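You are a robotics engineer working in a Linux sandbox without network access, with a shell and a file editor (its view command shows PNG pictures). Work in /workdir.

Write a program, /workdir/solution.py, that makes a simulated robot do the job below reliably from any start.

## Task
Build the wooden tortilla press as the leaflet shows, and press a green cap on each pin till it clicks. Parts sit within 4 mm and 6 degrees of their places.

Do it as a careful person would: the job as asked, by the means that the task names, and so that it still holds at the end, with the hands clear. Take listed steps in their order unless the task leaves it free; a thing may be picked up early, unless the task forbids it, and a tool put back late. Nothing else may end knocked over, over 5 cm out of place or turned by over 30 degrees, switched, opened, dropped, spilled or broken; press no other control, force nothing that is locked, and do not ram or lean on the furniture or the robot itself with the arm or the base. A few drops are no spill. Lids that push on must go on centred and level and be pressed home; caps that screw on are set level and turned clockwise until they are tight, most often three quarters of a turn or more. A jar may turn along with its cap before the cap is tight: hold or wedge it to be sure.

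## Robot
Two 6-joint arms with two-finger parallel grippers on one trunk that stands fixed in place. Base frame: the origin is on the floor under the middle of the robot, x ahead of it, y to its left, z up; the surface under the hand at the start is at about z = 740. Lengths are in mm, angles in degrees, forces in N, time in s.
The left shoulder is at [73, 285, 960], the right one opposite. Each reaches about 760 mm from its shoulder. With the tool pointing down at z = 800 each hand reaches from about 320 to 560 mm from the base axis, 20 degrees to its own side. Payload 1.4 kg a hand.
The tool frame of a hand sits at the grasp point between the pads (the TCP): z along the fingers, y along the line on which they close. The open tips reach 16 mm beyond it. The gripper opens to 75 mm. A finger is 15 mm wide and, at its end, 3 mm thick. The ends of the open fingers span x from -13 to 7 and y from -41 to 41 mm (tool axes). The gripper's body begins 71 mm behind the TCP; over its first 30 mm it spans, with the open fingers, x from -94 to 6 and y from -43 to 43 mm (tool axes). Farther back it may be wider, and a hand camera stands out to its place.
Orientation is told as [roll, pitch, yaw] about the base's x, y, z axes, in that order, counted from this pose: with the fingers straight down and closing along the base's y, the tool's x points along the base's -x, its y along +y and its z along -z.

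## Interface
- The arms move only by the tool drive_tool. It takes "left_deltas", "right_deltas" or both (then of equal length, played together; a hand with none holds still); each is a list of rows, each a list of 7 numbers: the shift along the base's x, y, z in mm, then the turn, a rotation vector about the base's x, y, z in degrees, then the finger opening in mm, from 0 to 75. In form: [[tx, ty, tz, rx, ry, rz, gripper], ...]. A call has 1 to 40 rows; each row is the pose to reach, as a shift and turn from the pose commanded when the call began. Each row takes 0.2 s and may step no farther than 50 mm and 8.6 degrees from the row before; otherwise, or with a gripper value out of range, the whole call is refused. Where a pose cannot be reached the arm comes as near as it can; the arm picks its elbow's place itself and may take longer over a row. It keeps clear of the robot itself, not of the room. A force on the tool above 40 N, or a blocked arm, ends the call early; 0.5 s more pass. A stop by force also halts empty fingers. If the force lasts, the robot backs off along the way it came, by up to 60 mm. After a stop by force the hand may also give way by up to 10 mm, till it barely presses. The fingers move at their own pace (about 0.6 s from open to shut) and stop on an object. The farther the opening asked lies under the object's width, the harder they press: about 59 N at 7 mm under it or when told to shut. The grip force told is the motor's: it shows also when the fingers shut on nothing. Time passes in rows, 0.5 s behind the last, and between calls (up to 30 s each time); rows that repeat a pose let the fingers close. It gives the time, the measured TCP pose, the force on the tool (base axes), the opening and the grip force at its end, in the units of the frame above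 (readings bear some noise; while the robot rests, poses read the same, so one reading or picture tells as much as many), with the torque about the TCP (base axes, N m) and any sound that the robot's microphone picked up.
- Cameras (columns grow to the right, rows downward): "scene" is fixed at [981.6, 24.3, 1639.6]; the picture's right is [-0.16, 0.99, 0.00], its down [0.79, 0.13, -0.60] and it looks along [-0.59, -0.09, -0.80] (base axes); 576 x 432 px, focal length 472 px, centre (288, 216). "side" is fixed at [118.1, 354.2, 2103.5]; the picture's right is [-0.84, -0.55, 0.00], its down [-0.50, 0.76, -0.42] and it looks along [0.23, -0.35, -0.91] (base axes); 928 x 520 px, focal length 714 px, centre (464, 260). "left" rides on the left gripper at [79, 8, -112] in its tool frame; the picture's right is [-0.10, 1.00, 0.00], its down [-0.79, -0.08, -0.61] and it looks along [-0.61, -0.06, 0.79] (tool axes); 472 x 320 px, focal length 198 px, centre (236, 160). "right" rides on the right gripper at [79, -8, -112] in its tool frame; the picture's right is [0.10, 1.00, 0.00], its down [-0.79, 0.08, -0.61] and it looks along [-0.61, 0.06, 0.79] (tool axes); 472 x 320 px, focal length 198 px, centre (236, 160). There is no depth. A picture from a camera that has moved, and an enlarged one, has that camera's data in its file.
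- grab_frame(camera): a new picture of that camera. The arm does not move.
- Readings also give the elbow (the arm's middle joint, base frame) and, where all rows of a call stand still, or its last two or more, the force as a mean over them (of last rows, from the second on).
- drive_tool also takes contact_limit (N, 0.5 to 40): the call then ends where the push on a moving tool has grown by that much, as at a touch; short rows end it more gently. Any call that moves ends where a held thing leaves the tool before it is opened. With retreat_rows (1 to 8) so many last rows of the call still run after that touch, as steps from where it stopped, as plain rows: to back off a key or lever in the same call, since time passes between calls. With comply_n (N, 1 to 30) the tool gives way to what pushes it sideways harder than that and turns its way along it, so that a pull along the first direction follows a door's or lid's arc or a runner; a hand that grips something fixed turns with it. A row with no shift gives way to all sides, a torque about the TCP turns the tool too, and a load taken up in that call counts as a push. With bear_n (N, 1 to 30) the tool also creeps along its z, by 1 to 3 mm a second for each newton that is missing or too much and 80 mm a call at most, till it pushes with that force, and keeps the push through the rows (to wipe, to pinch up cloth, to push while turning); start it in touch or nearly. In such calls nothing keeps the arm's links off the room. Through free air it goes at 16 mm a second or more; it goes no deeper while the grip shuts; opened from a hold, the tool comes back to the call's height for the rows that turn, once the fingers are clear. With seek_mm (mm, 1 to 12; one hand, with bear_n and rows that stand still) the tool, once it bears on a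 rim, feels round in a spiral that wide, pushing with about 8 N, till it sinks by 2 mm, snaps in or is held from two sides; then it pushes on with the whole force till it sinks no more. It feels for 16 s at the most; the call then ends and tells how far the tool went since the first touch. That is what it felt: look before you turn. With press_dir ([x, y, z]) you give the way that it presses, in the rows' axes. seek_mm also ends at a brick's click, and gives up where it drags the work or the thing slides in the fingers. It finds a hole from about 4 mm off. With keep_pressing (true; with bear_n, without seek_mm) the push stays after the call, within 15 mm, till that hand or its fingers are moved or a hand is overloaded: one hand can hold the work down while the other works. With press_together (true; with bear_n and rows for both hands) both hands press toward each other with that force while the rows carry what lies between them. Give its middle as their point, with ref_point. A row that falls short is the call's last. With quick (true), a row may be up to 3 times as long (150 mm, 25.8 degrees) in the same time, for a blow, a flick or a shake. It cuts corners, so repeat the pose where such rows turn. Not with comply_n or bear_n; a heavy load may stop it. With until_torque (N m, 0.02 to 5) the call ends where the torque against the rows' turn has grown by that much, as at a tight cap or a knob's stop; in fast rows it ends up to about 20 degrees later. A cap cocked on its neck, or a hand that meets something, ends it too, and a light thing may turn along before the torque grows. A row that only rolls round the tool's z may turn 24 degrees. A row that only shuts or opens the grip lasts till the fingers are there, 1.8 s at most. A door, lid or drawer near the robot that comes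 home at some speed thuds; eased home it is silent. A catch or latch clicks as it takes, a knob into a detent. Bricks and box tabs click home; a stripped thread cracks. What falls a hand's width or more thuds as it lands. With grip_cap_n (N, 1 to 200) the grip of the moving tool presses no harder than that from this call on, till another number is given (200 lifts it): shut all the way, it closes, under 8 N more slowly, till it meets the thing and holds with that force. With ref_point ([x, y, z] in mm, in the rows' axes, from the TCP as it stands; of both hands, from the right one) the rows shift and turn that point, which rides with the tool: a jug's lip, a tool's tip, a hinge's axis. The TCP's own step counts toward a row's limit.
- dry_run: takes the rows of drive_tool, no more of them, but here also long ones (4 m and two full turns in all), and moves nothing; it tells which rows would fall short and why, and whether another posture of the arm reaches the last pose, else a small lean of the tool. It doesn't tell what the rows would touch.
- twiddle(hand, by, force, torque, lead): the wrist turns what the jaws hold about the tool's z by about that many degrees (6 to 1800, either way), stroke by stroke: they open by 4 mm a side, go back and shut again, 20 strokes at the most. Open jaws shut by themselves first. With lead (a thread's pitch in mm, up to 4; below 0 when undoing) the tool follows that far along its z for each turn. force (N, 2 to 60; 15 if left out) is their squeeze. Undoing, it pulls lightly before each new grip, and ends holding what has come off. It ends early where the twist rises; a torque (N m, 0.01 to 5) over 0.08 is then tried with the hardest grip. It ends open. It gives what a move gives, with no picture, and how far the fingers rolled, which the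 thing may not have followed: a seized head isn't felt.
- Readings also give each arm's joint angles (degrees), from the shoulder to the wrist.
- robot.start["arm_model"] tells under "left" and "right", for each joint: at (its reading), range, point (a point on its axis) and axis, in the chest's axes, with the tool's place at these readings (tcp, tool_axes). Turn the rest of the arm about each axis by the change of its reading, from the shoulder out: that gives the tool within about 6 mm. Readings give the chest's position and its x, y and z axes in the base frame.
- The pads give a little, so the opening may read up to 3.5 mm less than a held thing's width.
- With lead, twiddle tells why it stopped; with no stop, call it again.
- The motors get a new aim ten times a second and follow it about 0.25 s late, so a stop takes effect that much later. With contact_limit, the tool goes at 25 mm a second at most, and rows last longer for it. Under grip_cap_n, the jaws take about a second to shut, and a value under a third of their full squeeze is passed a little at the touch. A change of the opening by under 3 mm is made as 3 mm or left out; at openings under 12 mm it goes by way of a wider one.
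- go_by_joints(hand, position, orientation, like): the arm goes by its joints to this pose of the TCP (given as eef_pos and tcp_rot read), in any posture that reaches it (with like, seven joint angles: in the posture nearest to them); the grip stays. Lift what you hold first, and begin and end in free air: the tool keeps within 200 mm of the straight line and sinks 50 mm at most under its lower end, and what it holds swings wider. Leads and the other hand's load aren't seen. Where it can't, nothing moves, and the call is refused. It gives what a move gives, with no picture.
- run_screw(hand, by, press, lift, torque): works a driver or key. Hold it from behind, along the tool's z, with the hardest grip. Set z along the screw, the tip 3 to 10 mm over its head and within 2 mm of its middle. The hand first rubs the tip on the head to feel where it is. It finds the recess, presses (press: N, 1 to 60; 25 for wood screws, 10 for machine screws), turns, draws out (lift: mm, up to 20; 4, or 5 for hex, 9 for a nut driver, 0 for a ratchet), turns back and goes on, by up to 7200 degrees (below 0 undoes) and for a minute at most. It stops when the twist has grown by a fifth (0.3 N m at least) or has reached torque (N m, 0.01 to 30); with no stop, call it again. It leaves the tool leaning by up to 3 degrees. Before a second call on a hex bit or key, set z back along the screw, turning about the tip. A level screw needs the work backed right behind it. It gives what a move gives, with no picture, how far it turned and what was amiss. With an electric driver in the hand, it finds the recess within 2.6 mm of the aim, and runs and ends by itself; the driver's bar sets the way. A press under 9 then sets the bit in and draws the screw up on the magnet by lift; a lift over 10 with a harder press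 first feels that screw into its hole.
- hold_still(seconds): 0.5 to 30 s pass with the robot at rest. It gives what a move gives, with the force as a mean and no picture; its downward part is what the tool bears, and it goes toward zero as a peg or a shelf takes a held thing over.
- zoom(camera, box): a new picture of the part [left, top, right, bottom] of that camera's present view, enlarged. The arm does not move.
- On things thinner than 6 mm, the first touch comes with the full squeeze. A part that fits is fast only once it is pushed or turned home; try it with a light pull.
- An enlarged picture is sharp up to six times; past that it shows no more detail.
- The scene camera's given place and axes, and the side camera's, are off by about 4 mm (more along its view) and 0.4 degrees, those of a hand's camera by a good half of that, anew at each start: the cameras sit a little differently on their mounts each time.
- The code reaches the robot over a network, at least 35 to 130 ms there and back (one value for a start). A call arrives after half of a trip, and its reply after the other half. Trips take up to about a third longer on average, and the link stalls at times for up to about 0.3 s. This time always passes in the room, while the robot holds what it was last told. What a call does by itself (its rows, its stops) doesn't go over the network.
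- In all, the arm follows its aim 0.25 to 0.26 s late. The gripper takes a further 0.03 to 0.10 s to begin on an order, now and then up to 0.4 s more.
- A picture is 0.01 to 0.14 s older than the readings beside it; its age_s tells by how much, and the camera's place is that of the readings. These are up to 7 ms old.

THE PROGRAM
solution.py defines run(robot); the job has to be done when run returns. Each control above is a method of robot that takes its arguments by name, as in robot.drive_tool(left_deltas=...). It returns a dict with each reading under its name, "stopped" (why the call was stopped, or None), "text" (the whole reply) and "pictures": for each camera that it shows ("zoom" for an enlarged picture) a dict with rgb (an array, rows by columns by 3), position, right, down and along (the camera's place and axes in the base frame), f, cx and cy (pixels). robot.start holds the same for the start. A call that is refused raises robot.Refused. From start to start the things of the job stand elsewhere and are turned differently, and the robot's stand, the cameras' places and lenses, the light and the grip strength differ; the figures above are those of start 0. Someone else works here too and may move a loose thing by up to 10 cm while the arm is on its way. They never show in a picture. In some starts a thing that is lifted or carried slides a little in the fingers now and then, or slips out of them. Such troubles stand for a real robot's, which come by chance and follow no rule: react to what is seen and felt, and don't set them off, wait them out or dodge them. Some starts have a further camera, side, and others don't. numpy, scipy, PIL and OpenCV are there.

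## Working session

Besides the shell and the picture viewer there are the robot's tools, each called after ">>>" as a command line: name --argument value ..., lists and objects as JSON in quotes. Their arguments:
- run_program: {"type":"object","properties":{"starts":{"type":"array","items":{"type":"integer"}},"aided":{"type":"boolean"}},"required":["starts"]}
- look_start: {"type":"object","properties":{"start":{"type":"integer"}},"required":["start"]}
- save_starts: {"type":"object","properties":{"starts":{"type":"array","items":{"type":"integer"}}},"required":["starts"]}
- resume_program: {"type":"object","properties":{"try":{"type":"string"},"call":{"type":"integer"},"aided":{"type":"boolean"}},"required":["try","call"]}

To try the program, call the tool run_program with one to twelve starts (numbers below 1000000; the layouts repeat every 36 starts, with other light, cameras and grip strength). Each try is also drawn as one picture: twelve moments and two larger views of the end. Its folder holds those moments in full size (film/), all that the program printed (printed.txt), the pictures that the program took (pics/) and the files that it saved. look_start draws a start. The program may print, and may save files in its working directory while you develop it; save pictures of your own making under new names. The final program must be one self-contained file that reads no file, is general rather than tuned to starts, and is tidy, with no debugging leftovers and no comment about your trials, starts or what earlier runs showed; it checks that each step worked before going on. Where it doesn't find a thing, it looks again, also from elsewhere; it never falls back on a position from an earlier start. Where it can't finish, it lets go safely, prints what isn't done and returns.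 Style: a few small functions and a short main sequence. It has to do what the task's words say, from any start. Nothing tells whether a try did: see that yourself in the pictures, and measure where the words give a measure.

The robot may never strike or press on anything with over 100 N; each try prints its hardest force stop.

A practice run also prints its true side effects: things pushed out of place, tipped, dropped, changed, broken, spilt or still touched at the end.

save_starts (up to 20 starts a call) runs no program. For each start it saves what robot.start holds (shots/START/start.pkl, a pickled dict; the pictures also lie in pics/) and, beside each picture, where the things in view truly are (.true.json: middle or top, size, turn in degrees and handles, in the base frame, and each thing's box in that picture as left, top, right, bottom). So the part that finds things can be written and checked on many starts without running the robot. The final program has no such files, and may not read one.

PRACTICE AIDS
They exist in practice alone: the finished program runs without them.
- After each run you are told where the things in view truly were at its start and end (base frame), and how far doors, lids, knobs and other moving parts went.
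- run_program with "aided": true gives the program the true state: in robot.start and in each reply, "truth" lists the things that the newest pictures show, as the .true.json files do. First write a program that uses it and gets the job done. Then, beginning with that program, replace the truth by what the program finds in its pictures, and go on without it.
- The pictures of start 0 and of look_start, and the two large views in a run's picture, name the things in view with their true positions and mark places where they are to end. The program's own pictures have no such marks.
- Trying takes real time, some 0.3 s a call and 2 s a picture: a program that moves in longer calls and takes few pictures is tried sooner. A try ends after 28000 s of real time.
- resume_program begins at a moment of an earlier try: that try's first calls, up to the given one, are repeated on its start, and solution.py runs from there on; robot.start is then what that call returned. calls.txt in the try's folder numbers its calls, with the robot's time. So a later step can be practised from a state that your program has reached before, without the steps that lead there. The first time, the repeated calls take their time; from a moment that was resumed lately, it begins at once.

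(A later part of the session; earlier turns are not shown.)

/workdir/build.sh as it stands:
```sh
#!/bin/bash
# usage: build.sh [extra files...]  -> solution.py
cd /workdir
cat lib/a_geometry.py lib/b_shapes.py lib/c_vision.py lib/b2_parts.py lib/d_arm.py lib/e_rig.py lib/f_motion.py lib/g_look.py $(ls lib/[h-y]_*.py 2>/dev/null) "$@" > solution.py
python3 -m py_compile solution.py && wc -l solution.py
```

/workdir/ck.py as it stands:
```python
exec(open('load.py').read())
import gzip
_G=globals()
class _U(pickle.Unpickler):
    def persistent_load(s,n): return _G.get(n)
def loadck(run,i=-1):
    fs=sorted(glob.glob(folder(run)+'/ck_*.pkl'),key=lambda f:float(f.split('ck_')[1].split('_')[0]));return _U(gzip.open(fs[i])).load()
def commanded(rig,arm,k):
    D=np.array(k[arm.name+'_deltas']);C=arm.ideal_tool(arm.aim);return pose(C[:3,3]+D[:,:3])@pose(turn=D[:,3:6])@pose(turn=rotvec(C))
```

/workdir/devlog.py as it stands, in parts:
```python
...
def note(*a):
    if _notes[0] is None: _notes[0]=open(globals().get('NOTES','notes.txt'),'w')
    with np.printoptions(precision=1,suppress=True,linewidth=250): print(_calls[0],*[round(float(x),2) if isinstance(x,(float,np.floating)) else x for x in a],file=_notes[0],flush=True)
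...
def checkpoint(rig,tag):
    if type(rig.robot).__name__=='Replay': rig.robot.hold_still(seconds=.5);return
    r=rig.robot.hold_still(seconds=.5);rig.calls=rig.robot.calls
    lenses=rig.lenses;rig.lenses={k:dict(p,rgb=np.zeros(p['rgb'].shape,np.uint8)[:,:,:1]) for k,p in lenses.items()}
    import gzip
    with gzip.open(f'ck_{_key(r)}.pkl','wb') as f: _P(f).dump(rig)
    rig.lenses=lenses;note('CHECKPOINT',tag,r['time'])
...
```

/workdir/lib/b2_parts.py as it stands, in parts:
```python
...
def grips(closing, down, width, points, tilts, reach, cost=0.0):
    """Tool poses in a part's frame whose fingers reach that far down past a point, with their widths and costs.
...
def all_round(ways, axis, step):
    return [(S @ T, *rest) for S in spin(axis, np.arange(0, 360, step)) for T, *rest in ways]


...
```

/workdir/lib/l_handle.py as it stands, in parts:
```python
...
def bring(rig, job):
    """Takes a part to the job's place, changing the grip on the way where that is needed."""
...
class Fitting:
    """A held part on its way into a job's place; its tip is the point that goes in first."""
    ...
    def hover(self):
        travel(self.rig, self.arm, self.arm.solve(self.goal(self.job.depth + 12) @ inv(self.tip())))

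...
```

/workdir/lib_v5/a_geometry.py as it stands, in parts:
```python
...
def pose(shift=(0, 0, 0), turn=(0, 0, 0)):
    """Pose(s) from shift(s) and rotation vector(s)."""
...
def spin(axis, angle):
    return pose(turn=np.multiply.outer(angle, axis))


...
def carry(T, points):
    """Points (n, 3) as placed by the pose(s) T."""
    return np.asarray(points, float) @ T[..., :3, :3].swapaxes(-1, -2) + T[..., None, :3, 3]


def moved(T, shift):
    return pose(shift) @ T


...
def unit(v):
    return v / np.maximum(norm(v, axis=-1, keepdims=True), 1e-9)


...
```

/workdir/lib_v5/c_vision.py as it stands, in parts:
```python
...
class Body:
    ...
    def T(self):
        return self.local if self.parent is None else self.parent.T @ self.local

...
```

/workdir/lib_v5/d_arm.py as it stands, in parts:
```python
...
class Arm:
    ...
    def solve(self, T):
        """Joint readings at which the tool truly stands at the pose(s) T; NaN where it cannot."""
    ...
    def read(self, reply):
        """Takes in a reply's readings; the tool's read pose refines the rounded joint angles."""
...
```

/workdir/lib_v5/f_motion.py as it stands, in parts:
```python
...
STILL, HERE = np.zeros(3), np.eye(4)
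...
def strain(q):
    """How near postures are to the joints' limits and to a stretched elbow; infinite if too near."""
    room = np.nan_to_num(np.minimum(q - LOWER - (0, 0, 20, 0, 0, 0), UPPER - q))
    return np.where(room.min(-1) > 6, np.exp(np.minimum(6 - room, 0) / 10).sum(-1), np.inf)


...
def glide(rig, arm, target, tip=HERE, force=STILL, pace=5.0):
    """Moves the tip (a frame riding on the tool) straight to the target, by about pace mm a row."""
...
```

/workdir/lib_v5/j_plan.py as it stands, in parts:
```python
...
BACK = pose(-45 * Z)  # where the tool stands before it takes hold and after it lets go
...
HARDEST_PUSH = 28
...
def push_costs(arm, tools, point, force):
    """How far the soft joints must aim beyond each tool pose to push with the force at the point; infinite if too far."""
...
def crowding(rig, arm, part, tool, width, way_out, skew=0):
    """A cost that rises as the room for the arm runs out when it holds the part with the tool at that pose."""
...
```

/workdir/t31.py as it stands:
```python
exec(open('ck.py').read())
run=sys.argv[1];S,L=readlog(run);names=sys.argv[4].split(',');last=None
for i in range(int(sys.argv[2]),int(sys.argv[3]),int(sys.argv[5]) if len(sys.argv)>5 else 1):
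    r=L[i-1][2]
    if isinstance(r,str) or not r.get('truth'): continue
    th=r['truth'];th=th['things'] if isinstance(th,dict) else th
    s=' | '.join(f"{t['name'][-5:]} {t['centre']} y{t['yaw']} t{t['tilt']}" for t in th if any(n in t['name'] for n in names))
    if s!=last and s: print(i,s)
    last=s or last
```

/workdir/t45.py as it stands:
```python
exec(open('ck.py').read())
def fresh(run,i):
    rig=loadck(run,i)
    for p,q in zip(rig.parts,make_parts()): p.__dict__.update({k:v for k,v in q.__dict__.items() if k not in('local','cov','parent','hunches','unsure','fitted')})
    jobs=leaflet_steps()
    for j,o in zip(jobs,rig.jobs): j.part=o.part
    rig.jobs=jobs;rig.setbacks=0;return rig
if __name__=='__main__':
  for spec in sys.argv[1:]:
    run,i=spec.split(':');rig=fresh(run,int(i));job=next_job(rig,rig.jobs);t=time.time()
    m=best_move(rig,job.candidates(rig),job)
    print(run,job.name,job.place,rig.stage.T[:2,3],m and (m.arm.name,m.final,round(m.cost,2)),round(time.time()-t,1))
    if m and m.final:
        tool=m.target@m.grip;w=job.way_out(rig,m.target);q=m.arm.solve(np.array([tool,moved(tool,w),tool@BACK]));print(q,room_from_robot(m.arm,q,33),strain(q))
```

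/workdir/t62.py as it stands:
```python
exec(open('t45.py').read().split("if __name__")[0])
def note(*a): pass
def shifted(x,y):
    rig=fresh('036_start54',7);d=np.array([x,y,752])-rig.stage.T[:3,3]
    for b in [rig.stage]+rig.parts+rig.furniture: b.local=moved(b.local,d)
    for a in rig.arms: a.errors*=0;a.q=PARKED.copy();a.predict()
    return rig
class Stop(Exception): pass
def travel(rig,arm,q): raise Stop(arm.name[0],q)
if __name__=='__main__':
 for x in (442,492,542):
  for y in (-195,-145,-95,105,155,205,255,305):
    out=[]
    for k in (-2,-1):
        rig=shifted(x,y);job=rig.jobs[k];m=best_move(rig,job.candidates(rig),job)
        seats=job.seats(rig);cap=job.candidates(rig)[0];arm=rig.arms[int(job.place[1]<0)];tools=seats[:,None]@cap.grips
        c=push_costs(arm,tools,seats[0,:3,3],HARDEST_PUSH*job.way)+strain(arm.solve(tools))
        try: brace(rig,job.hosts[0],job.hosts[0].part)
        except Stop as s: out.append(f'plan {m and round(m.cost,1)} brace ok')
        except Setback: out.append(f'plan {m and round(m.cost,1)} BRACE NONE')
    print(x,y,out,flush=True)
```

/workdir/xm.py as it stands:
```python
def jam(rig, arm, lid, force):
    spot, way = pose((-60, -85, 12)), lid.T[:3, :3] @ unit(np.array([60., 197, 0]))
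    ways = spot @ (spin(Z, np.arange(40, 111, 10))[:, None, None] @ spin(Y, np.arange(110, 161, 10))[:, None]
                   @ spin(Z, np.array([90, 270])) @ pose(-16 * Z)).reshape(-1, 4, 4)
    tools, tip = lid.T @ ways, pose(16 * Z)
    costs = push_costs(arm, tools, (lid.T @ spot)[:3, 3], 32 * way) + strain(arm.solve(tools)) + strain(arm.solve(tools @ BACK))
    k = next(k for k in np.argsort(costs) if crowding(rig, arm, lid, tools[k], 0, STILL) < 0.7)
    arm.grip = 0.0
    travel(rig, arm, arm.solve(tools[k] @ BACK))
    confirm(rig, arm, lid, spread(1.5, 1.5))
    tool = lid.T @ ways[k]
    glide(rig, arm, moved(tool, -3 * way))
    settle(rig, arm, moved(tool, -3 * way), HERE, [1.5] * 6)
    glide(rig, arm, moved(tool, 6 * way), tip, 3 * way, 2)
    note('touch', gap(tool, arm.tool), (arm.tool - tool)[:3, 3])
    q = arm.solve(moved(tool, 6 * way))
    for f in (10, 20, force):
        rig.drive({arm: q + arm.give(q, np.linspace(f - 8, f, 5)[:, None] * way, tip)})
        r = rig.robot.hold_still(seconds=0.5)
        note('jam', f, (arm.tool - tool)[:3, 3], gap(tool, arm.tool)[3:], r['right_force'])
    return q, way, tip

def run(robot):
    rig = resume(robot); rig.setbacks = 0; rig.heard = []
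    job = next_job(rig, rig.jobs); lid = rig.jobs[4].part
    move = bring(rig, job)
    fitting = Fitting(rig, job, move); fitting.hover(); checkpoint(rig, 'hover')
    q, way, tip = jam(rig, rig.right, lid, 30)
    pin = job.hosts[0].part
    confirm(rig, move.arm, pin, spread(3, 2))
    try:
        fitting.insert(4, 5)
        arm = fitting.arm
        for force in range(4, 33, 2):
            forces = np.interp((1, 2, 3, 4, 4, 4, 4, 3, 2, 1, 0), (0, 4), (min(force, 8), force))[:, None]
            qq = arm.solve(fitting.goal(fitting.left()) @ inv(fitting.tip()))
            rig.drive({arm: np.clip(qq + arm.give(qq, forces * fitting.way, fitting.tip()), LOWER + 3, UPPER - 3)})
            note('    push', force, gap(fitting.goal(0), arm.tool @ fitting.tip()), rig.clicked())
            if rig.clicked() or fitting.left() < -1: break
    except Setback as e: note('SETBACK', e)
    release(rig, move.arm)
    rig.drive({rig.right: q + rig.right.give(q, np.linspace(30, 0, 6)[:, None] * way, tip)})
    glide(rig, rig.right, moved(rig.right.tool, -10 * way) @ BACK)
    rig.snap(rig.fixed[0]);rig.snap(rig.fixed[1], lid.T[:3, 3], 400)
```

```bash
cd /workdir; cut -c1-170 runs/037_start54/notes.txt; python3 t31.py 037_start54 1 56 'lid,hinge,short,cap' | cut -c1-330 | tail -12
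```

```text
431 plan cap 7.26 0 [(0, 0, 3), (4, 0, 3)] 29
431 plan cap 7.21 0 [(0, 0, 3), (4, 0, 3)] 29
436   confirm cap 0.87 299 [ 0.4 -0.8 -0.5  0.7  0.3 -0.4] [0.1 0.2 0.2 0.6 0.4 0.3]
438   arrive [ 0.7 -0.3 -0.7  0.2 -0.3  0.3]
439   width 19.6
443   confirm cap 0.87 240 [-0.5 -0.1  0.1 -0.2  0.4  0.1] [0.1 0.1 0.2 0.6 0.4 0.4]
443 plan cap 6.62 0 [(0, 0, 224), (4, 0, 224)] 3
445 CHECKPOINT hover 559.1
449   confirm lid 0.86 244 [ 0.  -0.  -1.   0.2  0.6 -0.1] [0.2 0.3 0.2 0.1 0.2 0.1]
451 touch [-2.  -9.9 -6.9  1.3 -0.7 -0.8] [-2.5 -2.7 11.6]
453 jam 10 [ 1.7 22.6 45.2] [ 6.5 -0.9 -3.4] [-2.0, -3.8, 1.9]
455 jam 20 [-8.7 41.2 78.5] [12.8 -2.3 -7.3] [-1.4, -1.8, 0.7]
457 jam 30 [-18.   58.5 116.7] [ 19.5  -4.2 -11.7] [0.3, -0.9, -0.8]
461   confirm pin 0.87 188 [ 0.1  0.  -0.1 -0.9  0.1 -0.2] [0.1 0.1 0.2 0.8 0.2 0.1]
465   confirm cap 0.87 333 [ 0.6 -0.1 -2.1  0.1 -0.5 -0.4] [0.1 0.1 0.2 0.5 0.3 0.3]
470   confirm cap 0.87 295 [ 0.2 -0.  -0.4  0.  -0.   0.1] [0.1 0.1 0.2 0.4 0.4 0.3]
477   lined up [14.8 -0.1 -0.9  1.4 -0.1 -0.5] [ 0.  0. -0.]
478     step [ 9.7  0.1 -0.5  1.4  0.9 -0.3]
479     step [ 0.8 -1.3 -1.   0.5  0.1 -0.3]
479     sideways [-0.8  0.2  1.6]
480     push 4 [-3.8 -1.8 -2.   0.5  0.8 -0.9] False
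23  post [420.0, 417.0, 793.0] y90.0 t0 |  post [465.0, 417.0, 794.0] y90.0 t1 | s lid [443.0, 328.0, 803.0] y-90.0 t0 | e pin [441.0, 193.0, 838.0] y-89.0 t90 | e pin [441.0, 417.0, 812.0] y-90.0 t90 | n cap [506.0, 420.0, 811.0] y-90.0 t89 | n cap [287.0, 25.0, 762.0] y-90.0 t90
35  post [420.0, 417.0, 793.0] y90.0 t0 |  post [465.0, 417.0, 794.0] y90.0 t1 | s lid [443.0, 328.0, 803.0] y-90.0 t0 | e pin [441.0, 193.0, 838.0] y-89.0 t90 | e pin [441.0, 417.0, 812.0] y-90.0 t90 | n cap [497.0, 419.0, 812.0] y-89.0 t89 | n cap [287.0, 25.0, 762.0] y-90.0 t90
40  post [420.0, 417.0, 793.0] y90.0 t0 |  post [465.0, 417.0, 794.0] y90.0 t1 | s lid [443.0, 328.0, 803.0] y-90.0 t0 | e pin [441.0, 193.0, 838.0] y-89.0 t90 | e pin [441.0, 417.0, 812.0] y-90.0 t90 | n cap [497.0, 418.0, 813.0] y-90.0 t89 | n cap [287.0, 25.0, 762.0] y-90.0 t90
41  post [420.0, 417.0, 793.0] y90.0 t0 |  post [465.0, 417.0, 794.0] y90.0 t1 | s lid [443.0, 328.0, 803.0] y-90.0 t0 | e pin [441.0, 193.0, 838.0] y-89.0 t90 | e pin [441.0, 417.0, 812.0] y-90.0 t90 | n cap [498.0, 417.0, 814.0] y-90.0 t89 | n cap [287.0, 25.0, 762.0] y-90.0 t90
44  post [420.0, 417.0, 793.0] y90.0 t0 |  post [465.0, 417.0, 794.0] y90.0 t1 | s lid [443.0, 328.0, 803.0] y-90.0 t0 | e pin [441.0, 193.0, 838.0] y-89.0 t90 | e pin [441.0, 417.0, 812.0] y-90.0 t90 | n cap [498.0, 416.0, 814.0] y-90.0 t89 | n cap [287.0, 25.0, 762.0] y-90.0 t90
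45  post [420.0, 417.0, 793.0] y90.0 t0 |  post [465.0, 417.0, 794.0] y90.0 t1 | s lid [443.0, 328.0, 803.0] y-90.0 t0 | e pin [441.0, 193.0, 838.0] y-89.0 t90 | e pin [441.0, 417.0, 812.0] y-90.0 t90 | n cap [498.0, 416.0, 814.0] y-89.0 t89 | n cap [287.0, 25.0, 762.0] y-90.0 t90
46  post [420.0, 417.0, 793.0] y90.0 t0 |  post [465.0, 417.0, 794.0] y90.0 t1 | s lid [443.0, 328.0, 803.0] y-90.0 t0 | e pin [441.0, 193.0, 838.0] y-89.0 t90 | e pin [441.0, 417.0, 812.0] y-90.0 t90 | n cap [497.0, 417.0, 814.0] y-90.0 t90 | n cap [287.0, 25.0, 762.0] y-90.0 t90
47  post [420.0, 417.0, 793.0] y90.0 t0 |  post [465.0, 417.0, 794.0] y90.0 t1 | s lid [443.0, 328.0, 803.0] y-90.0 t0 | e pin [441.0, 193.0, 838.0] y-89.0 t90 | e pin [441.0, 417.0, 812.0] y-91.0 t90 | n cap [493.0, 416.0, 814.0] y-90.0 t90 | n cap [287.0, 25.0, 762.0] y-90.0 t90
48  post [420.0, 417.0, 793.0] y90.0 t0 |  post [464.0, 417.0, 794.0] y90.0 t1 | s lid [443.0, 328.0, 803.0] y-90.0 t0 | e pin [441.0, 193.0, 838.0] y-89.0 t90 | e pin [439.0, 417.0, 812.0] y-92.0 t90 | n cap [483.0, 415.0, 812.0] y-90.0 t90 | n cap [287.0, 25.0, 762.0] y-90.0 t90
49  post [420.0, 417.0, 793.0] y90.0 t0 |  post [464.0, 417.0, 794.0] y90.0 t0 | s lid [443.0, 328.0, 803.0] y-90.0 t0 | e pin [441.0, 193.0, 838.0] y-89.0 t90 | e pin [437.0, 417.0, 812.0] y-92.0 t90 | n cap [480.0, 416.0, 812.0] y-91.0 t90 | n cap [287.0, 25.0, 762.0] y-90.0 t90
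50  post [420.0, 417.0, 793.0] y90.0 t0 |  post [464.0, 417.0, 793.0] y90.0 t0 | s lid [443.0, 328.0, 803.0] y-90.0 t0 | e pin [441.0, 193.0, 838.0] y-89.0 t90 | e pin [437.0, 417.0, 812.0] y-91.0 t90 | n cap [480.0, 416.0, 811.0] y-91.0 t90 | n cap [287.0, 25.0, 762.0] y-90.0 t90
51  post [420.0, 417.0, 793.0] y90.0 t0 |  post [464.0, 417.0, 793.0] y90.0 t0 | s lid [443.0, 328.0, 803.0] y-90.0 t0 | e pin [441.0, 193.0, 838.0] y-89.0 t90 | e pin [437.0, 417.0, 812.0] y-91.0 t90 | n cap [480.0, 416.0, 812.0] y-91.0 t90 | n cap [287.0, 25.0, 762.0] y-90.0 t90
```

```bash
cd /workdir && python3 - <<'E'
s=open('xm.py').read()
s=s.replace("glide(rig, arm, moved(tool, 6 * way), tip, 3 * way, 2)","glide(rig, arm, moved(tool, 8 * way - 3 * Z), tip, STILL, 2)")
s=s.replace("for f in (10, 20, force):","way = way - 0.1 * Z\n    for f in (8, 16, 24, force):")
s=s.replace("spot, way = pose((-60, -85, 12))","spot, way = pose((-60, -85, 10))")
s=s.replace("q = arm.solve(moved(tool, 6 * way))","q = arm.solve(moved(tool, 8 * way - 3 * Z))")
s=s.replace("""    move = bring(rig, job)
    fitting = Fitting(rig, job, move); fitting.hover(); checkpoint(rig, 'hover')
""","""    move = bring(rig, job)
    fitting = Fitting(rig, job, move)
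""")
open('xm.py','w').write(s)
E
./build.sh xm.py devlog.py; grep -n hold_still runs/037_start54/calls.txt | head -3 | cut -c1-100
```

```text
1885 solution.py
84:84 125.5 s hold_still
114:114 155.4 s hold_still
145:145 191.5 s hold_still
```

>>> resume_program --try "037_start54" --call 445 --aided true

```text
start 54: the program crashed; ended at 581 s after 13 calls; force stops 0; side effects: tp cap0 is still touched; picture: runs/038_start54/film.png
truly, at the start (base frame, mm): short post middle [618.0, -101.0, 747.0], turned 87.0 degrees; short post middle [310.0, 298.0, 789.0], turned 95.0 degrees; tall post middle [237.0, 136.0, 802.0], turned 178.0 degrees; tall post middle [292.0, 200.0, 802.0], turned -69.0 degrees; press lid middle [427.0, 590.0, 775.0], turned -90.0 degrees; press lever middle [261.0, 372.0, 764.0], turned 94.0 degrees; hinge pin middle [385.0, 95.0, 762.0], turned -90.0 degrees; hinge pin middle [385.0, 25.0, 762.0], turned -90.0 degrees; pin cap middle [287.0, 95.0, 762.0], turned -90.0 degrees; pin cap middle [287.0, 25.0, 762.0], turned -90.0 degrees; tortilla press work board middle [377.0, 305.0, 753.0], turned -90.0 degrees; press bed middle [442.0, 305.0, 766.0], turned -90.0 degrees; folded teal t-shirt middle [363.0, -268.0, 771.0], turned -89.0 degrees; folded white t-shirt middle [361.0, -265.0, 750.0], turned -91.0 degrees
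truly, at the end (base frame, mm): short post middle [421.0, 419.0, 794.0], turned 90.0 degrees; short post middle [465.0, 419.0, 794.0], turned 90.0 degrees; tall post middle [421.0, 195.0, 807.0], turned -90.0 degrees; tall post middle [465.0, 195.0, 807.0], turned -90.0 degrees; press lid middle [444.0, 333.0, 803.0], turned -90.0 degrees; press lever middle [445.0, 321.0, 838.0], turned -90.0 degrees; hinge pin middle [441.0, 196.0, 838.0], turned -90.0 degrees; hinge pin middle [442.0, 420.0, 813.0], turned -90.0 degrees; pin cap middle [505.0, 421.0, 810.0], turned -90.0 degrees; pin cap middle [287.0, 25.0, 762.0], turned -90.0 degrees; press bed middle [442.0, 306.0, 766.0], turned -90.0 degrees; tortilla press work board middle [377.0, 305.0, 753.0], turned -90.0 degrees; leaflet middle [734.0, 226.0, 873.0], turned -105.0 degrees; leaflet middle [668.0, 548.0, 548.0], turned 0.0 degrees
Traceback (most recent call last):
  File "solution.py", line 1885, in run
    def run(robot): _run(robot if type(robot).__name__=='Replay' else _Logged(robot))
                    ~~~~^^^^^^^^^^^^^^^^^^^^^^^^^^^^^^^^^^^^^^^^^^^^^^^^^^^^^^^^^^^^^
  File "solution.py", line 1816, in run
    q, way, tip = jam(rig, rig.right, lid, 30)
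                  ~~~^^^^^^^^^^^^^^^^^^^^^^^^^
  File "solution.py", line 1806, in jam
    rig.drive({arm: q + arm.give(q, np.linspace(f - 8, f, 5)[:, None] * way, tip)})
    ~~~~~~~~~^^^^^^^^^^^^^^^^^^^^^^^^^^^^^^^^^^^^^^^^^^^^^^^^^^^^^^^^^^^^^^^^^^^^^^
  File "solution.py", line 706, in drive
    raise Setback(reply['stopped'] or 'a move fell short')
<run_path>.Setback: a move fell short
```

```bash
cd /workdir && cut -c1-400 runs/038_start54/notes.txt; python3 t31.py 038_start54 1 14 'lid,hinge,short,lever' | cut -c1-330 | tail -12
```

```text
445 plan cap 6.63 0 [(0, 0, 224), (4, 0, 224)] 3
449   confirm lid 0.86 347 [ 0.2 -0.4 -1.4  0.2  0.8 -0.2] [0.2 0.3 0.2 0.1 0.2 0.1]
452 touch [-0.9  0.  -6.4 -0.3  0.   0. ] [-4.4 -2.4  4.1]
454 jam 8 [ 0.3  6.4 11.4] [1.  0.1 0.5] [-5.8, -15.7, 4.9]
456 jam 16 [-9.3 74.6 61.9] [ 12.6 -13.6   2.7] [-1.6, -5.9, 0.8]
457 STOPPED None ['time: 580.4', 'right hand out of reach, approached as far as the arm can: row 4 (row 4: the arm would meet the other arm; short by 8.0 mm and 1.0 degrees)', "right joints allow a turn about the tool's z of: [0.0, -40.0]"]
1  post [420.0, 417.0, 793.0] y90.0 t0 |  post [465.0, 417.0, 794.0] y90.0 t1 | s lid [443.0, 328.0, 803.0] y-90.0 t0 | lever [444.0, 317.0, 838.0] y-90.0 t0 | e pin [441.0, 193.0, 838.0] y-89.0 t90 | e pin [441.0, 417.0, 812.0] y-90.0 t90
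8  post [420.0, 418.0, 794.0] y90.0 t2 |  post [465.0, 418.0, 794.0] y90.0 t3 | s lid [444.0, 332.0, 803.0] y-90.0 t0 | lever [445.0, 320.0, 838.0] y-90.0 t0 | e pin [441.0, 196.0, 838.0] y-90.0 t90 | e pin [441.0, 419.0, 813.0] y-90.0 t89
9  post [421.0, 418.0, 794.0] y90.0 t2 |  post [465.0, 418.0, 794.0] y90.0 t3 | s lid [444.0, 332.0, 803.0] y-90.0 t0 | lever [445.0, 320.0, 838.0] y-90.0 t0 | e pin [441.0, 196.0, 838.0] y-90.0 t90 | e pin [441.0, 420.0, 813.0] y-90.0 t89
10  post [421.0, 419.0, 794.0] y90.0 t2 |  post [465.0, 419.0, 794.0] y90.0 t3 | s lid [444.0, 333.0, 803.0] y-90.0 t0 | lever [445.0, 321.0, 838.0] y-90.0 t0 | e pin [441.0, 196.0, 838.0] y-90.0 t90 | e pin [442.0, 420.0, 813.0] y-90.0 t89
```

```bash
cd /workdir && python3 - <<'E'
s=open('xm.py').read()
s=s.replace("way = way - 0.1 * Z\n    ","way = way - 0.33 * Z\n    ")
s=s.replace("(lid.T @ spot)[:3, 3], 32 * way) + strain(arm.solve(tools)) + strain(arm.solve(tools @ BACK))","(lid.T @ spot)[:3, 3], 30 * (way - 0.33 * Z)) + strain(arm.solve(tools)) / 4 + strain(arm.solve(tools @ BACK)) / 4")
s=s.replace("np.arange(110, 161, 10)","np.arange(110, 136, 5)").replace("np.arange(40, 111, 10)","np.arange(40, 91, 5)")
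s=s.replace("    arm.grip = 0.0\n","    arm.grip = 0.0;note('pose',np.unravel_index(k,(11,6,2)),costs[k],arm.solve(tools[k]))\n")
s=s.replace("pose((-60, -85, 10))","pose((-66, -85, 9))").replace("[60., 197, 0]","[66., 197, 0]")
s=s.replace("moved(tool, 8 * way - 3 * Z)","moved(tool, 8 * way - 5 * Z)")
open('xm.py','w').write(s)
E
./build.sh xm.py devlog.py
```

```text
1885 solution.py
```

>>> resume_program --try "037_start54" --call 445 --aided true

```text
start 54: the program crashed; ended at 559 s after 0 calls; force stops 0; side effects: tp cap0 is still touched; picture: runs/039_start54/film.png
truly, at the start (base frame, mm): short post middle [618.0, -101.0, 747.0], turned 87.0 degrees; short post middle [310.0, 298.0, 789.0], turned 95.0 degrees; tall post middle [237.0, 136.0, 802.0], turned 178.0 degrees; tall post middle [292.0, 200.0, 802.0], turned -69.0 degrees; press lid middle [427.0, 590.0, 775.0], turned -90.0 degrees; press lever middle [261.0, 372.0, 764.0], turned 94.0 degrees; hinge pin middle [385.0, 95.0, 762.0], turned -90.0 degrees; hinge pin middle [385.0, 25.0, 762.0], turned -90.0 degrees; pin cap middle [287.0, 95.0, 762.0], turned -90.0 degrees; pin cap middle [287.0, 25.0, 762.0], turned -90.0 degrees; tortilla press work board middle [377.0, 305.0, 753.0], turned -90.0 degrees; press bed middle [442.0, 305.0, 766.0], turned -90.0 degrees; folded teal t-shirt middle [363.0, -268.0, 771.0], turned -89.0 degrees; folded white t-shirt middle [361.0, -265.0, 750.0], turned -91.0 degrees
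truly, at the end (base frame, mm): short post middle [420.0, 417.0, 793.0], turned 90.0 degrees; short post middle [465.0, 417.0, 794.0], turned 90.0 degrees; tall post middle [420.0, 193.0, 806.0], turned -90.0 degrees; tall post middle [465.0, 193.0, 806.0], turned -90.0 degrees; press lid middle [443.0, 328.0, 803.0], turned -90.0 degrees; press lever middle [444.0, 317.0, 838.0], turned -90.0 degrees; hinge pin middle [441.0, 193.0, 838.0], turned -89.0 degrees; hinge pin middle [441.0, 417.0, 812.0], turned -90.0 degrees; pin cap middle [506.0, 421.0, 809.0], turned -90.0 degrees; pin cap middle [287.0, 25.0, 762.0], turned -90.0 degrees; press bed middle [442.0, 305.0, 766.0], turned -90.0 degrees; tortilla press work board middle [377.0, 305.0, 753.0], turned -90.0 degrees; leaflet middle [734.0, 226.0, 873.0], turned -105.0 degrees; folded teal t-shirt middle [363.0, -268.0, 771.0], turned -89.0 degrees; folded white t-shirt middle [361.0, -265.0, 750.0], turned -91.0 degrees; leaflet middle [668.0, 548.0, 548.0], turned 0.0 degrees
Traceback (most recent call last):
  File "solution.py", line 1885, in run
    def run(robot): _run(robot if type(robot).__name__=='Replay' else _Logged(robot))
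                    ~~~~^^^^^^^^^^^^^^^^^^^^^^^^^^^^^^^^^^^^^^^^^^^^^^^^^^^^^^^^^^^^^
  File "solution.py", line 1816, in run
    q, way, tip = jam(rig, rig.right, lid, 30)
                  ~~~^^^^^^^^^^^^^^^^^^^^^^^^^
  File "solution.py", line 1794, in jam
    k = next(k for k in np.argsort(costs) if crowding(rig, arm, lid, tools[k], 0, STILL) < 0.7)
StopIteration
```

```bash
cd /workdir && cut -c1-300 runs/039_start54/notes.txt; python3 t31.py 039_start54 1 60 'lid,hinge,short,cap' 2>/dev/null| sed 's/e pin \[44[0-9].0, 19[^|]*|//; s/n cap \[287.*//; s/\.0//g' | tail -16
```

```text
445 plan cap 6.63 0 [(0, 0, 224), (4, 0, 224)] 3
```

```bash
cd /workdir && cat > t63.py <<'E'
exec(open('t62.py').read().rsplit('if __name__',1)[0])
for x,y in ((442,305),(492,205),(542,155)):
  for spot in ([-66,-85,9],[-58,-85,10],[-58,-86,11]):
    rig=shifted(x,y);lid=rig.jobs[4].part;arm=rig.right;YW,TL,RL=np.arange(30,91,10),np.arange(110,146,5),np.array([60,90,120,240,270,300])
    ways=(spin(Z,YW)[:,None,None]@spin(Y,TL)[:,None]@spin(Z,RL)@pose(-16*Z)).reshape(-1,4,4)
    tools=lid.T@pose(spot)@ways;way=unit(carry(lid.T,lid.shape.hole)[0]*(1,1,0)-carry(lid.T,[spot])[0]*(1,1,0))-0.33*Z
    pc=push_costs(arm,tools,carry(lid.T,[spot])[0],30*way);costs=pc+strain(arm.solve(tools))/4+strain(arm.solve(tools@BACK))/4;out=[]
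    for k in np.argsort(costs)[:np.isfinite(costs).sum()]:
        c=crowding(rig,arm,lid,tools[k],0,STILL);a,b,r=np.unravel_index(k,(len(YW),len(TL),len(RL)))
        if c<1.2: out.append(f'{YW[a]}/{TL[b]}/{RL[r]} {pc[k]:.1f} {c:.2f}')
        if len(out)>4: break
    print(x,y,spot,np.isfinite(costs).sum(),out)
E
python3 t63.py
```

```text
442 305 [-66, -85, 9] 258 ['50/130/90 2.1 1.02', '70/130/270 2.4 1.02', '40/130/90 2.3 1.02', '80/130/270 2.3 1.02', '60/130/270 2.6 1.03']
442 305 [-58, -85, 10] 259 ['50/120/90 1.6 1.18', '80/120/270 1.7 0.97', '70/120/270 1.9 0.98', '80/125/270 2.0 0.74', '40/125/90 2.1 0.74']
442 305 [-58, -86, 11] 259 ['60/115/90 1.1 1.03', '80/115/270 1.4 0.70', '90/115/270 1.2 0.70', '50/120/90 1.6 0.80', '80/120/270 1.7 0.59']
492 205 [-66, -85, 9] 255 ['50/130/90 2.1 1.02', '40/130/90 2.3 1.02', '40/135/90 2.6 0.72', '70/130/270 2.5 1.02', '30/130/90 2.6 1.02']
492 205 [-58, -85, 10] 256 ['50/120/90 1.6 1.18', '40/120/90 1.9 0.97', '40/125/90 2.1 0.74', '70/120/270 2.0 0.98', '60/120/270 2.3 0.98']
492 205 [-58, -86, 11] 256 ['60/115/90 1.2 1.03', '50/115/90 1.4 0.70', '50/120/90 1.6 0.80', '40/115/90 1.8 0.70', '80/115/270 1.5 0.70']
542 155 [-66, -85, 9] 248 ['50/130/90 2.0 1.02', '40/130/90 2.3 1.02', '40/135/90 2.5 0.72', '30/130/90 2.6 1.02', '40/140/90 2.7 0.68']
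542 155 [-58, -85, 10] 249 ['50/120/90 1.7 1.18', '40/120/90 2.0 0.97', '40/125/90 2.1 0.74', '40/130/90 2.3 0.92', '30/120/90 2.3 0.97']
542 155 [-58, -86, 11] 249 ['60/115/90 1.3 1.03', '50/115/90 1.6 0.70', '50/120/90 1.7 0.80', '40/115/90 1.9 0.70', '40/110/90 1.8 1.08']
```

```bash
cd /workdir && python3 - <<'E'
s=open('xm.py').read()
s=s.replace("pose((-66, -85, 9))","pose((-58, -86, 11))").replace("[66., 197, 0]","[58., 197, 0]").replace("STILL) < 0.7)","STILL) < 0.85)")
s=s.replace("moved(tool, 8 * way - 5 * Z)","moved(tool, 9 * way - 7 * Z)")
open('xm.py','w').write(s)
E
./build.sh xm.py devlog.py
```

```text
1885 solution.py
```

>>> resume_program --try "037_start54" --call 445 --aided true

```text
start 54: the program ran to its end; ended at 663 s after 97 calls; force stops 0; side effects: none; picture: runs/040_start54/film.png
truly, at the start (base frame, mm): short post middle [618.0, -101.0, 747.0], turned 87.0 degrees; short post middle [310.0, 298.0, 789.0], turned 95.0 degrees; tall post middle [237.0, 136.0, 802.0], turned 178.0 degrees; tall post middle [292.0, 200.0, 802.0], turned -69.0 degrees; press lid middle [427.0, 590.0, 775.0], turned -90.0 degrees; press lever middle [261.0, 372.0, 764.0], turned 94.0 degrees; hinge pin middle [385.0, 95.0, 762.0], turned -90.0 degrees; hinge pin middle [385.0, 25.0, 762.0], turned -90.0 degrees; pin cap middle [287.0, 95.0, 762.0], turned -90.0 degrees; pin cap middle [287.0, 25.0, 762.0], turned -90.0 degrees; tortilla press work board middle [377.0, 305.0, 753.0], turned -90.0 degrees; press bed middle [442.0, 305.0, 766.0], turned -90.0 degrees; folded teal t-shirt middle [363.0, -268.0, 771.0], turned -89.0 degrees; folded white t-shirt middle [361.0, -265.0, 750.0], turned -91.0 degrees
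truly, at the end (base frame, mm): short post middle [421.0, 421.0, 794.0], turned 90.0 degrees; short post middle [465.0, 420.0, 794.0], turned 90.0 degrees; tall post middle [419.0, 196.0, 806.0], turned -90.0 degrees; tall post middle [464.0, 196.0, 806.0], turned -91.0 degrees; press lid middle [439.0, 334.0, 803.0], turned -93.0 degrees; press lever middle [442.0, 320.0, 838.0], turned -91.0 degrees; hinge pin middle [439.0, 197.0, 838.0], turned -89.0 degrees; hinge pin middle [439.0, 422.0, 813.0], turned -91.0 degrees; pin cap middle [494.0, 417.0, 790.0], turned -98.0 degrees; pin cap middle [287.0, 27.0, 762.0], turned -90.0 degrees; press bed middle [442.0, 308.0, 766.0], turned -90.0 degrees; tortilla press work board middle [377.0, 307.0, 753.0], turned -90.0 degrees; leaflet middle [734.0, 226.0, 873.0], turned -105.0 degrees; leaflet middle [668.0, 548.0, 548.0], turned 0.0 degrees; folded white t-shirt middle [361.0, -265.0, 750.0], turned -91.0 degrees; folded teal t-shirt middle [363.0, -268.0, 771.0], turned -89.0 degrees
```

```bash
cd /workdir && cut -c1-300 runs/040_start54/notes.txt; python3 t31.py 040_start54 1 70 'lid,hinge,short,cap' 2>/dev/null| sed 's/e pin \[44[0-9].0, 19[^|]*|//; s/n cap \[287.*//; s/\.0//g' | tail -22
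```

```text
445 plan cap 6.63 0 [(0, 0, 224), (4, 0, 224)] 3
445 pose (np.int64(3), np.int64(1), np.int64(0)) 1.42 [ 53.2  56.  102.6 -43.5  88.8  89.3]
449   confirm lid 0.87 409 [-0.1 -0.1 -1.1  0.1  0.6 -0.1] [0.2 0.2 0.2 0.1 0.2 0.1]
452 touch [ 0.9 -5.3 -5.6  0.4 -0.3  0. ] [-5.  -5.4 -2.4]
454 jam 8 [ 3.   6.8 -0. ] [-0.8 -0.2 -0. ] [-3.0, -8.9, 4.5]
456 jam 16 [ 4.2  8.2 -5.1] [-0.3 -0.6 -0.1] [-3.6, -10.6, 3.8]
458 jam 24 [ 1.4 11.6 -4.2] [-0.4 -0.4 -0.2] [-3.4, -14.6, 3.3]
460 jam 30 [-0.7 12.5 -7.1] [-0.1 -0.2 -0.3] [-4.0, -18.5, 4.4]
464   confirm pin 0.86 179 [ 0.4  3.1  1.3 -2.7  0.7 -1.3] [0.1 0.2 0.2 0.8 0.2 0.2]
468   confirm cap 0.87 341 [-1.1  0.  -2.6  0.2 -1.4 -0.4] [0.1 0.1 0.2 0.5 0.3 0.3]
473   confirm cap 0.84 303 [-0.1 -0.1  0.1 -0.   0.3 -0.1] [0.1 0.1 0.2 0.4 0.4 0.3]
480   lined up [14.3 -1.9 -1.6  1.3  0.  -0.3] [ 0.  0. -0.]
481     step [12.  -1.5 -1.6  1.5  0.5  0.3]
482     step [11.6 -1.9 -1.6  1.6  0.6  0.8]
487   confirm cap 0.84 276 [-0.3  0.3  0.2  0.2  0.6  0.1] [0.2 0.1 0.2 0.4 0.4 0.3]
492   lined up [14.1  0.4 -0.1  0.2 -0.   0.3] [ 0.   0.2 -0.1]
493     step [10.9 -0.6 -1.  -0.3  0.7  0.6]
494     step [10.8 -1.1 -1.6 -0.2 -1.4  1.6]
499   confirm cap 0.87 251 [ 0.2 -0.  -0.2  0.1 -0.1  0.2] [0.2 0.1 0.3 0.4 0.4 0.3]
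505   lined up [14.3  0.7  0.2 -0.9 -0.2  0.7] [0.  0.3 0.4]
506     step [10.2  0.6  0.1 -1.1  0.7  1. ]
507     step [10.3 -1.3 -0.9 -0.4 -1.2  1.5]
512   confirm cap 0.85 297 [ 0.3 -0.1 -0.3 -0.  -0.9  0.1] [0.1 0.1 0.2 0.3 0.4 0.3]
519   lined up [11.3  0.4  0.6 -0.3 -1.   0.4] [0.  0.4 0.4]
520     step [ 8.9  0.5 -0.4 -0.1 -1.3  1.2]
521     step [ 8.5 -1.1 -2.5  0.2 -1.4  1.3]
526   confirm cap 0.85 305 [-0.2 -0.1  0.4 -0.1  0.1 -0.2] [0.1 0.1 0.2 0.3 0.4 0.3]
533   lined up [11.4 -0.3  0.1 -1.   0.4  0.4] [-0.  -0.5 -0.3]
534     step [ 8.  -0.1 -0.5 -1.1  1.2  0.9]
535     step [ 6.4  0.4 -1.5  0.1 -0.9  1. ]
535 SETBACK the cap does not go in
36  post [421, 420, 794] y90 t3 |  post [465, 419, 794] y90 t3 | s lid [441, 334, 803] y-92 t0 | e pin [439, 197, 838] y-90 t89 | e pin [442, 421, 813] y-91 t90 | n cap [495, 417, 811] y-89 t89 | 
37  post [421, 420, 794] y90 t3 |  post [465, 419, 794] y90 t3 | s lid [440, 334, 803] y-92 t0 | e pin [439, 197, 838] y-90 t89 | e pin [441, 422, 813] y-91 t90 | n cap [495, 417, 811] y-88 t89 | 
38  post [421, 420, 794] y90 t3 |  post [465, 419, 794] y90 t3 | s lid [440, 334, 803] y-92 t0 | e pin [439, 197, 838] y-90 t89 | e pin [441, 422, 813] y-91 t90 | n cap [495, 416, 810] y-90 t90 | 
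40  post [421, 420, 794] y90 t3 |  post [465, 419, 794] y90 t3 | s lid [440, 334, 803] y-92 t0 | e pin [439, 197, 838] y-90 t89 | e pin [441, 422, 813] y-91 t90 | n cap [495, 417, 810] y-90 t90 | 
42  post [421, 420, 794] y90 t3 |  post [465, 419, 794] y90 t3 | s lid [440, 334, 803] y-92 t0 | e pin [439, 197, 838] y-90 t89 | e pin [441, 422, 813] y-91 t90 | n cap [495, 416, 810] y-90 t90 | 
43  post [421, 420, 794] y90 t3 |  post [465, 419, 794] y90 t3 | s lid [440, 334, 803] y-92 t0 | e pin [439, 197, 838] y-90 t89 | e pin [441, 422, 813] y-91 t90 | n cap [500, 416, 815] y-88 t88 | 
44  post [421, 420, 794] y90 t3 |  post [465, 419, 794] y90 t3 | s lid [440, 334, 803] y-92 t0 | e pin [439, 197, 838] y-90 t89 | e pin [441, 422, 813] y-91 t90 | n cap [495, 417, 811] y-90 t89 | 
45  post [421, 420, 794] y90 t3 |  post [465, 419, 794] y90 t3 | s lid [440, 334, 803] y-92 t0 | e pin [439, 197, 838] y-90 t89 | e pin [441, 422, 813] y-91 t90 | n cap [498, 417, 811] y-89 t89 | 
46  post [421, 420, 794] y90 t3 |  post [465, 419, 794] y90 t3 | s lid [440, 334, 803] y-92 t0 | e pin [439, 197, 838] y-90 t89 | e pin [441, 422, 813] y-91 t90 | n cap [497, 417, 814] y-90 t89 | 
47  post [421, 420, 794] y90 t3 |  post [465, 419, 794] y90 t3 | s lid [440, 334, 803] y-92 t0 | e pin [439, 197, 838] y-90 t89 | e pin [441, 422, 813] y-91 t90 | n cap [497, 417, 813] y-89 t89 | 
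48  post [421, 420, 794] y90 t3 |  post [465, 419, 794] y90 t3 | s lid [440, 334, 803] y-92 t0 | e pin [439, 197, 838] y-90 t89 | e pin [441, 422, 813] y-91 t90 | n cap [495, 417, 812] y-88 t89 | 
49  post [421, 420, 794] y90 t3 |  post [465, 420, 794] y90 t3 | s lid [440, 334, 803] y-92 t0 | e pin [439, 197, 838] y-90 t89 | e pin [441, 422, 813] y-91 t90 | n cap [495, 417, 811] y-87 t86 | 
50  post [421, 420, 794] y90 t3 |  post [465, 420, 794] y90 t3 | s lid [440, 334, 803] y-92 t0 | e pin [439, 197, 838] y-90 t89 | e pin [441, 422, 813] y-91 t90 | n cap [496, 417, 812] y-89 t88 | 
55  post [421, 420, 794] y90 t3 |  post [465, 420, 794] y90 t3 | s lid [440, 334, 803] y-92 t0 | e pin [439, 197, 838] y-90 t89 | e pin [441, 422, 813] y-91 t90 | n cap [498, 417, 817] y-90 t89 | 
56  post [421, 420, 794] y90 t3 |  post [465, 420, 794] y90 t3 | s lid [440, 334, 803] y-92 t0 | e pin [439, 197, 838] y-90 t89 | e pin [441, 422, 813] y-91 t90 | n cap [498, 417, 816] y-90 t89 | 
57  post [421, 420, 794] y90 t3 |  post [465, 420, 794] y90 t3 | s lid [440, 334, 803] y-92 t0 | e pin [439, 197, 838] y-90 t89 | e pin [441, 422, 813] y-91 t90 | n cap [498, 417, 815] y-89 t89 | 
59  post [421, 420, 794] y90 t3 |  post [465, 420, 794] y90 t3 | s lid [440, 334, 803] y-93 t0 | e pin [439, 197, 838] y-90 t89 | e pin [441, 422, 813] y-91 t90 | n cap [498, 417, 815] y-89 t89 | 
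61  post [421, 420, 794] y90 t3 |  post [465, 420, 794] y90 t3 | s lid [440, 334, 803] y-93 t0 | e pin [439, 197, 838] y-90 t89 | e pin [441, 422, 813] y-91 t90 | n cap [495, 416, 815] y-88 t89 | 
62  post [421, 420, 794] y90 t3 |  post [465, 420, 794] y90 t3 | s lid [440, 334, 803] y-92 t0 | e pin [439, 197, 838] y-90 t89 | e pin [441, 422, 813] y-91 t90 | n cap [495, 417, 813] y-88 t87 | 
63  post [421, 420, 794] y90 t3 |  post [465, 420, 794] y90 t3 | s lid [440, 334, 803] y-93 t0 | e pin [439, 197, 838] y-90 t89 | e pin [441, 422, 813] y-91 t90 | n cap [496, 417, 814] y-89 t89 | 
68  post [421, 420, 794] y90 t3 |  post [465, 420, 794] y90 t3 | s lid [440, 335, 803] y-93 t0 | e pin [439, 197, 838] y-90 t89 | e pin [441, 422, 813] y-91 t90 | n cap [496, 417, 814] y-90 t89 | 
69  post [421, 421, 794] y90 t3 |  post [465, 420, 794] y90 t3 | s lid [440, 335, 803] y-93 t0 | e pin [439, 197, 838] y-90 t89 | e pin [441, 422, 813] y-91 t90 | n cap [496, 416, 814] y-89 t89 | 
```

```bash
cd /workdir && python3 - <<'E'
import json,glob
for n in (0,4,9,13):
    T={}
    for f in glob.glob(f'shots/{n}/pics/*.true.json'):
        for t in json.load(open(f))['things']: T[t['name']]=t
    b=T['press bed']['centre']
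    for k,t in T.items():
        if 'shirt' in k or 'board' in k or 'table' in k: print(n,k,[round(a-c) for a,c in zip(t['centre'],b)],{a:v for a,v in t.items() if a in('size','yaw')})
E
cat > t63.py <<'E'
exec(open('t62.py').read().rsplit('if __name__',1)[0])
def best(x,y,ways,step):
    rig=shifted(x,y);pin=rig.jobs[5].part;arm=rig.right
    way, holds = rig.stage.T[:3, 0], np.array([grip for grip, _, _ in all_round(ways, X, step)])
    tools = pin.T @ holds
    pc=push_costs(arm, tools, pin.T[:3, 3], HARDEST_PUSH * way);s1=strain(arm.solve(tools));s2=strain(arm.solve(tools @ BACK));costs=pc+s1+s2;out=[]
    for k in np.argsort(costs)[:np.isfinite(costs).sum()]:
        c=crowding(rig, arm, pin, tools[k], 20, STILL)
        if c<1.6: out.append((round(c,2),round(costs[k],1),tools[k][:3,2].round(2).tolist(),round(arm.solve(tools[k])[2])))
    print(x,y,np.isfinite(s1).sum(),np.isfinite(costs).sum(),[tuple(map(str,o)) for o in sorted(out)[:2]])
for y in (205,220,235,250):
    best(442,y,grips(Y, X, 20, [-44 * X], range(-50, 51, 10), 12) + grips(Y, -Z, 20, [-41 * X], range(-40, 41, 10), 5),10)
    best(442,y,grips(Y, -Z, 20, [-41 * X], range(-50, 51, 5), 3),5)
E
python3 t63.py
```

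```text
0 tortilla press work board [-65, 0, -13] {'size': [800.0, 330.0, 26.0], 'yaw': -90.0}
0 folded teal t-shirt [-79, -573, 5] {'size': [189.0, 229.0, 21.0], 'yaw': -89.0}
0 folded white t-shirt [-81, -570, -16] {'size': [189.0, 229.0, 21.0], 'yaw': -91.0}
4 folded teal t-shirt [-79, -573, 5] {'size': [189.0, 229.0, 21.0], 'yaw': -89.0}
4 folded white t-shirt [-81, -570, -16] {'size': [189.0, 229.0, 21.0], 'yaw': -91.0}
4 tortilla press work board [-65, 0, -13] {'size': [800.0, 330.0, 26.0], 'yaw': -90.0}
4 yellow t-shirt [168, -556, 2] {}
9 folded teal t-shirt [-79, -573, 5] {'size': [189.0, 229.0, 21.0], 'yaw': -89.0}
9 folded white t-shirt [-81, -570, -16] {'size': [189.0, 229.0, 21.0], 'yaw': -91.0}
9 tortilla press work board [-65, 0, -13] {'size': [800.0, 330.0, 26.0], 'yaw': -90.0}
9 yellow t-shirt [168, -556, 1] {}
13 tortilla press work board [-65, 0, -13] {'size': [800.0, 330.0, 26.0], 'yaw': -90.0}
13 folded teal t-shirt [-79, -573, 5] {'size': [189.0, 229.0, 21.0], 'yaw': -89.0}
13 folded white t-shirt [-81, -570, -16] {'size': [189.0, 229.0, 21.0], 'yaw': -91.0}
442 205 183 166 [('0.47', '5.3', '[0.65, 0.44, -0.62]', '35'), ('0.51', '5.5', '[0.65, 0.44, -0.62]', '32')]
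442 205 350 296 [('0.36', '4.8', '[0.77, 0.37, -0.51]', '43'), ('0.39', '4.8', '[0.71, 0.46, -0.53]', '51')]
442 220 137 132 [('0.58', '7.0', '[0.18, 0.7, -0.69]', '37'), ('0.94', '5.7', '[0.51, 0.62, -0.6]', '42')]
442 220 301 277 [('0.39', '5.1', '[0.71, 0.46, -0.53]', '40'), ('0.41', '4.9', '[0.77, 0.42, -0.48]', '42')]
442 235 106 106 [('1.12', '5.6', '[0.65, 0.55, -0.53]', '35')]
442 235 243 240 [('0.67', '7.5', '[0.1, 0.77, -0.63]', '32'), ('0.68', '7.1', '[0.35, 0.67, -0.65]', '28')]
442 250 65 65 []
442 250 173 173 []
```

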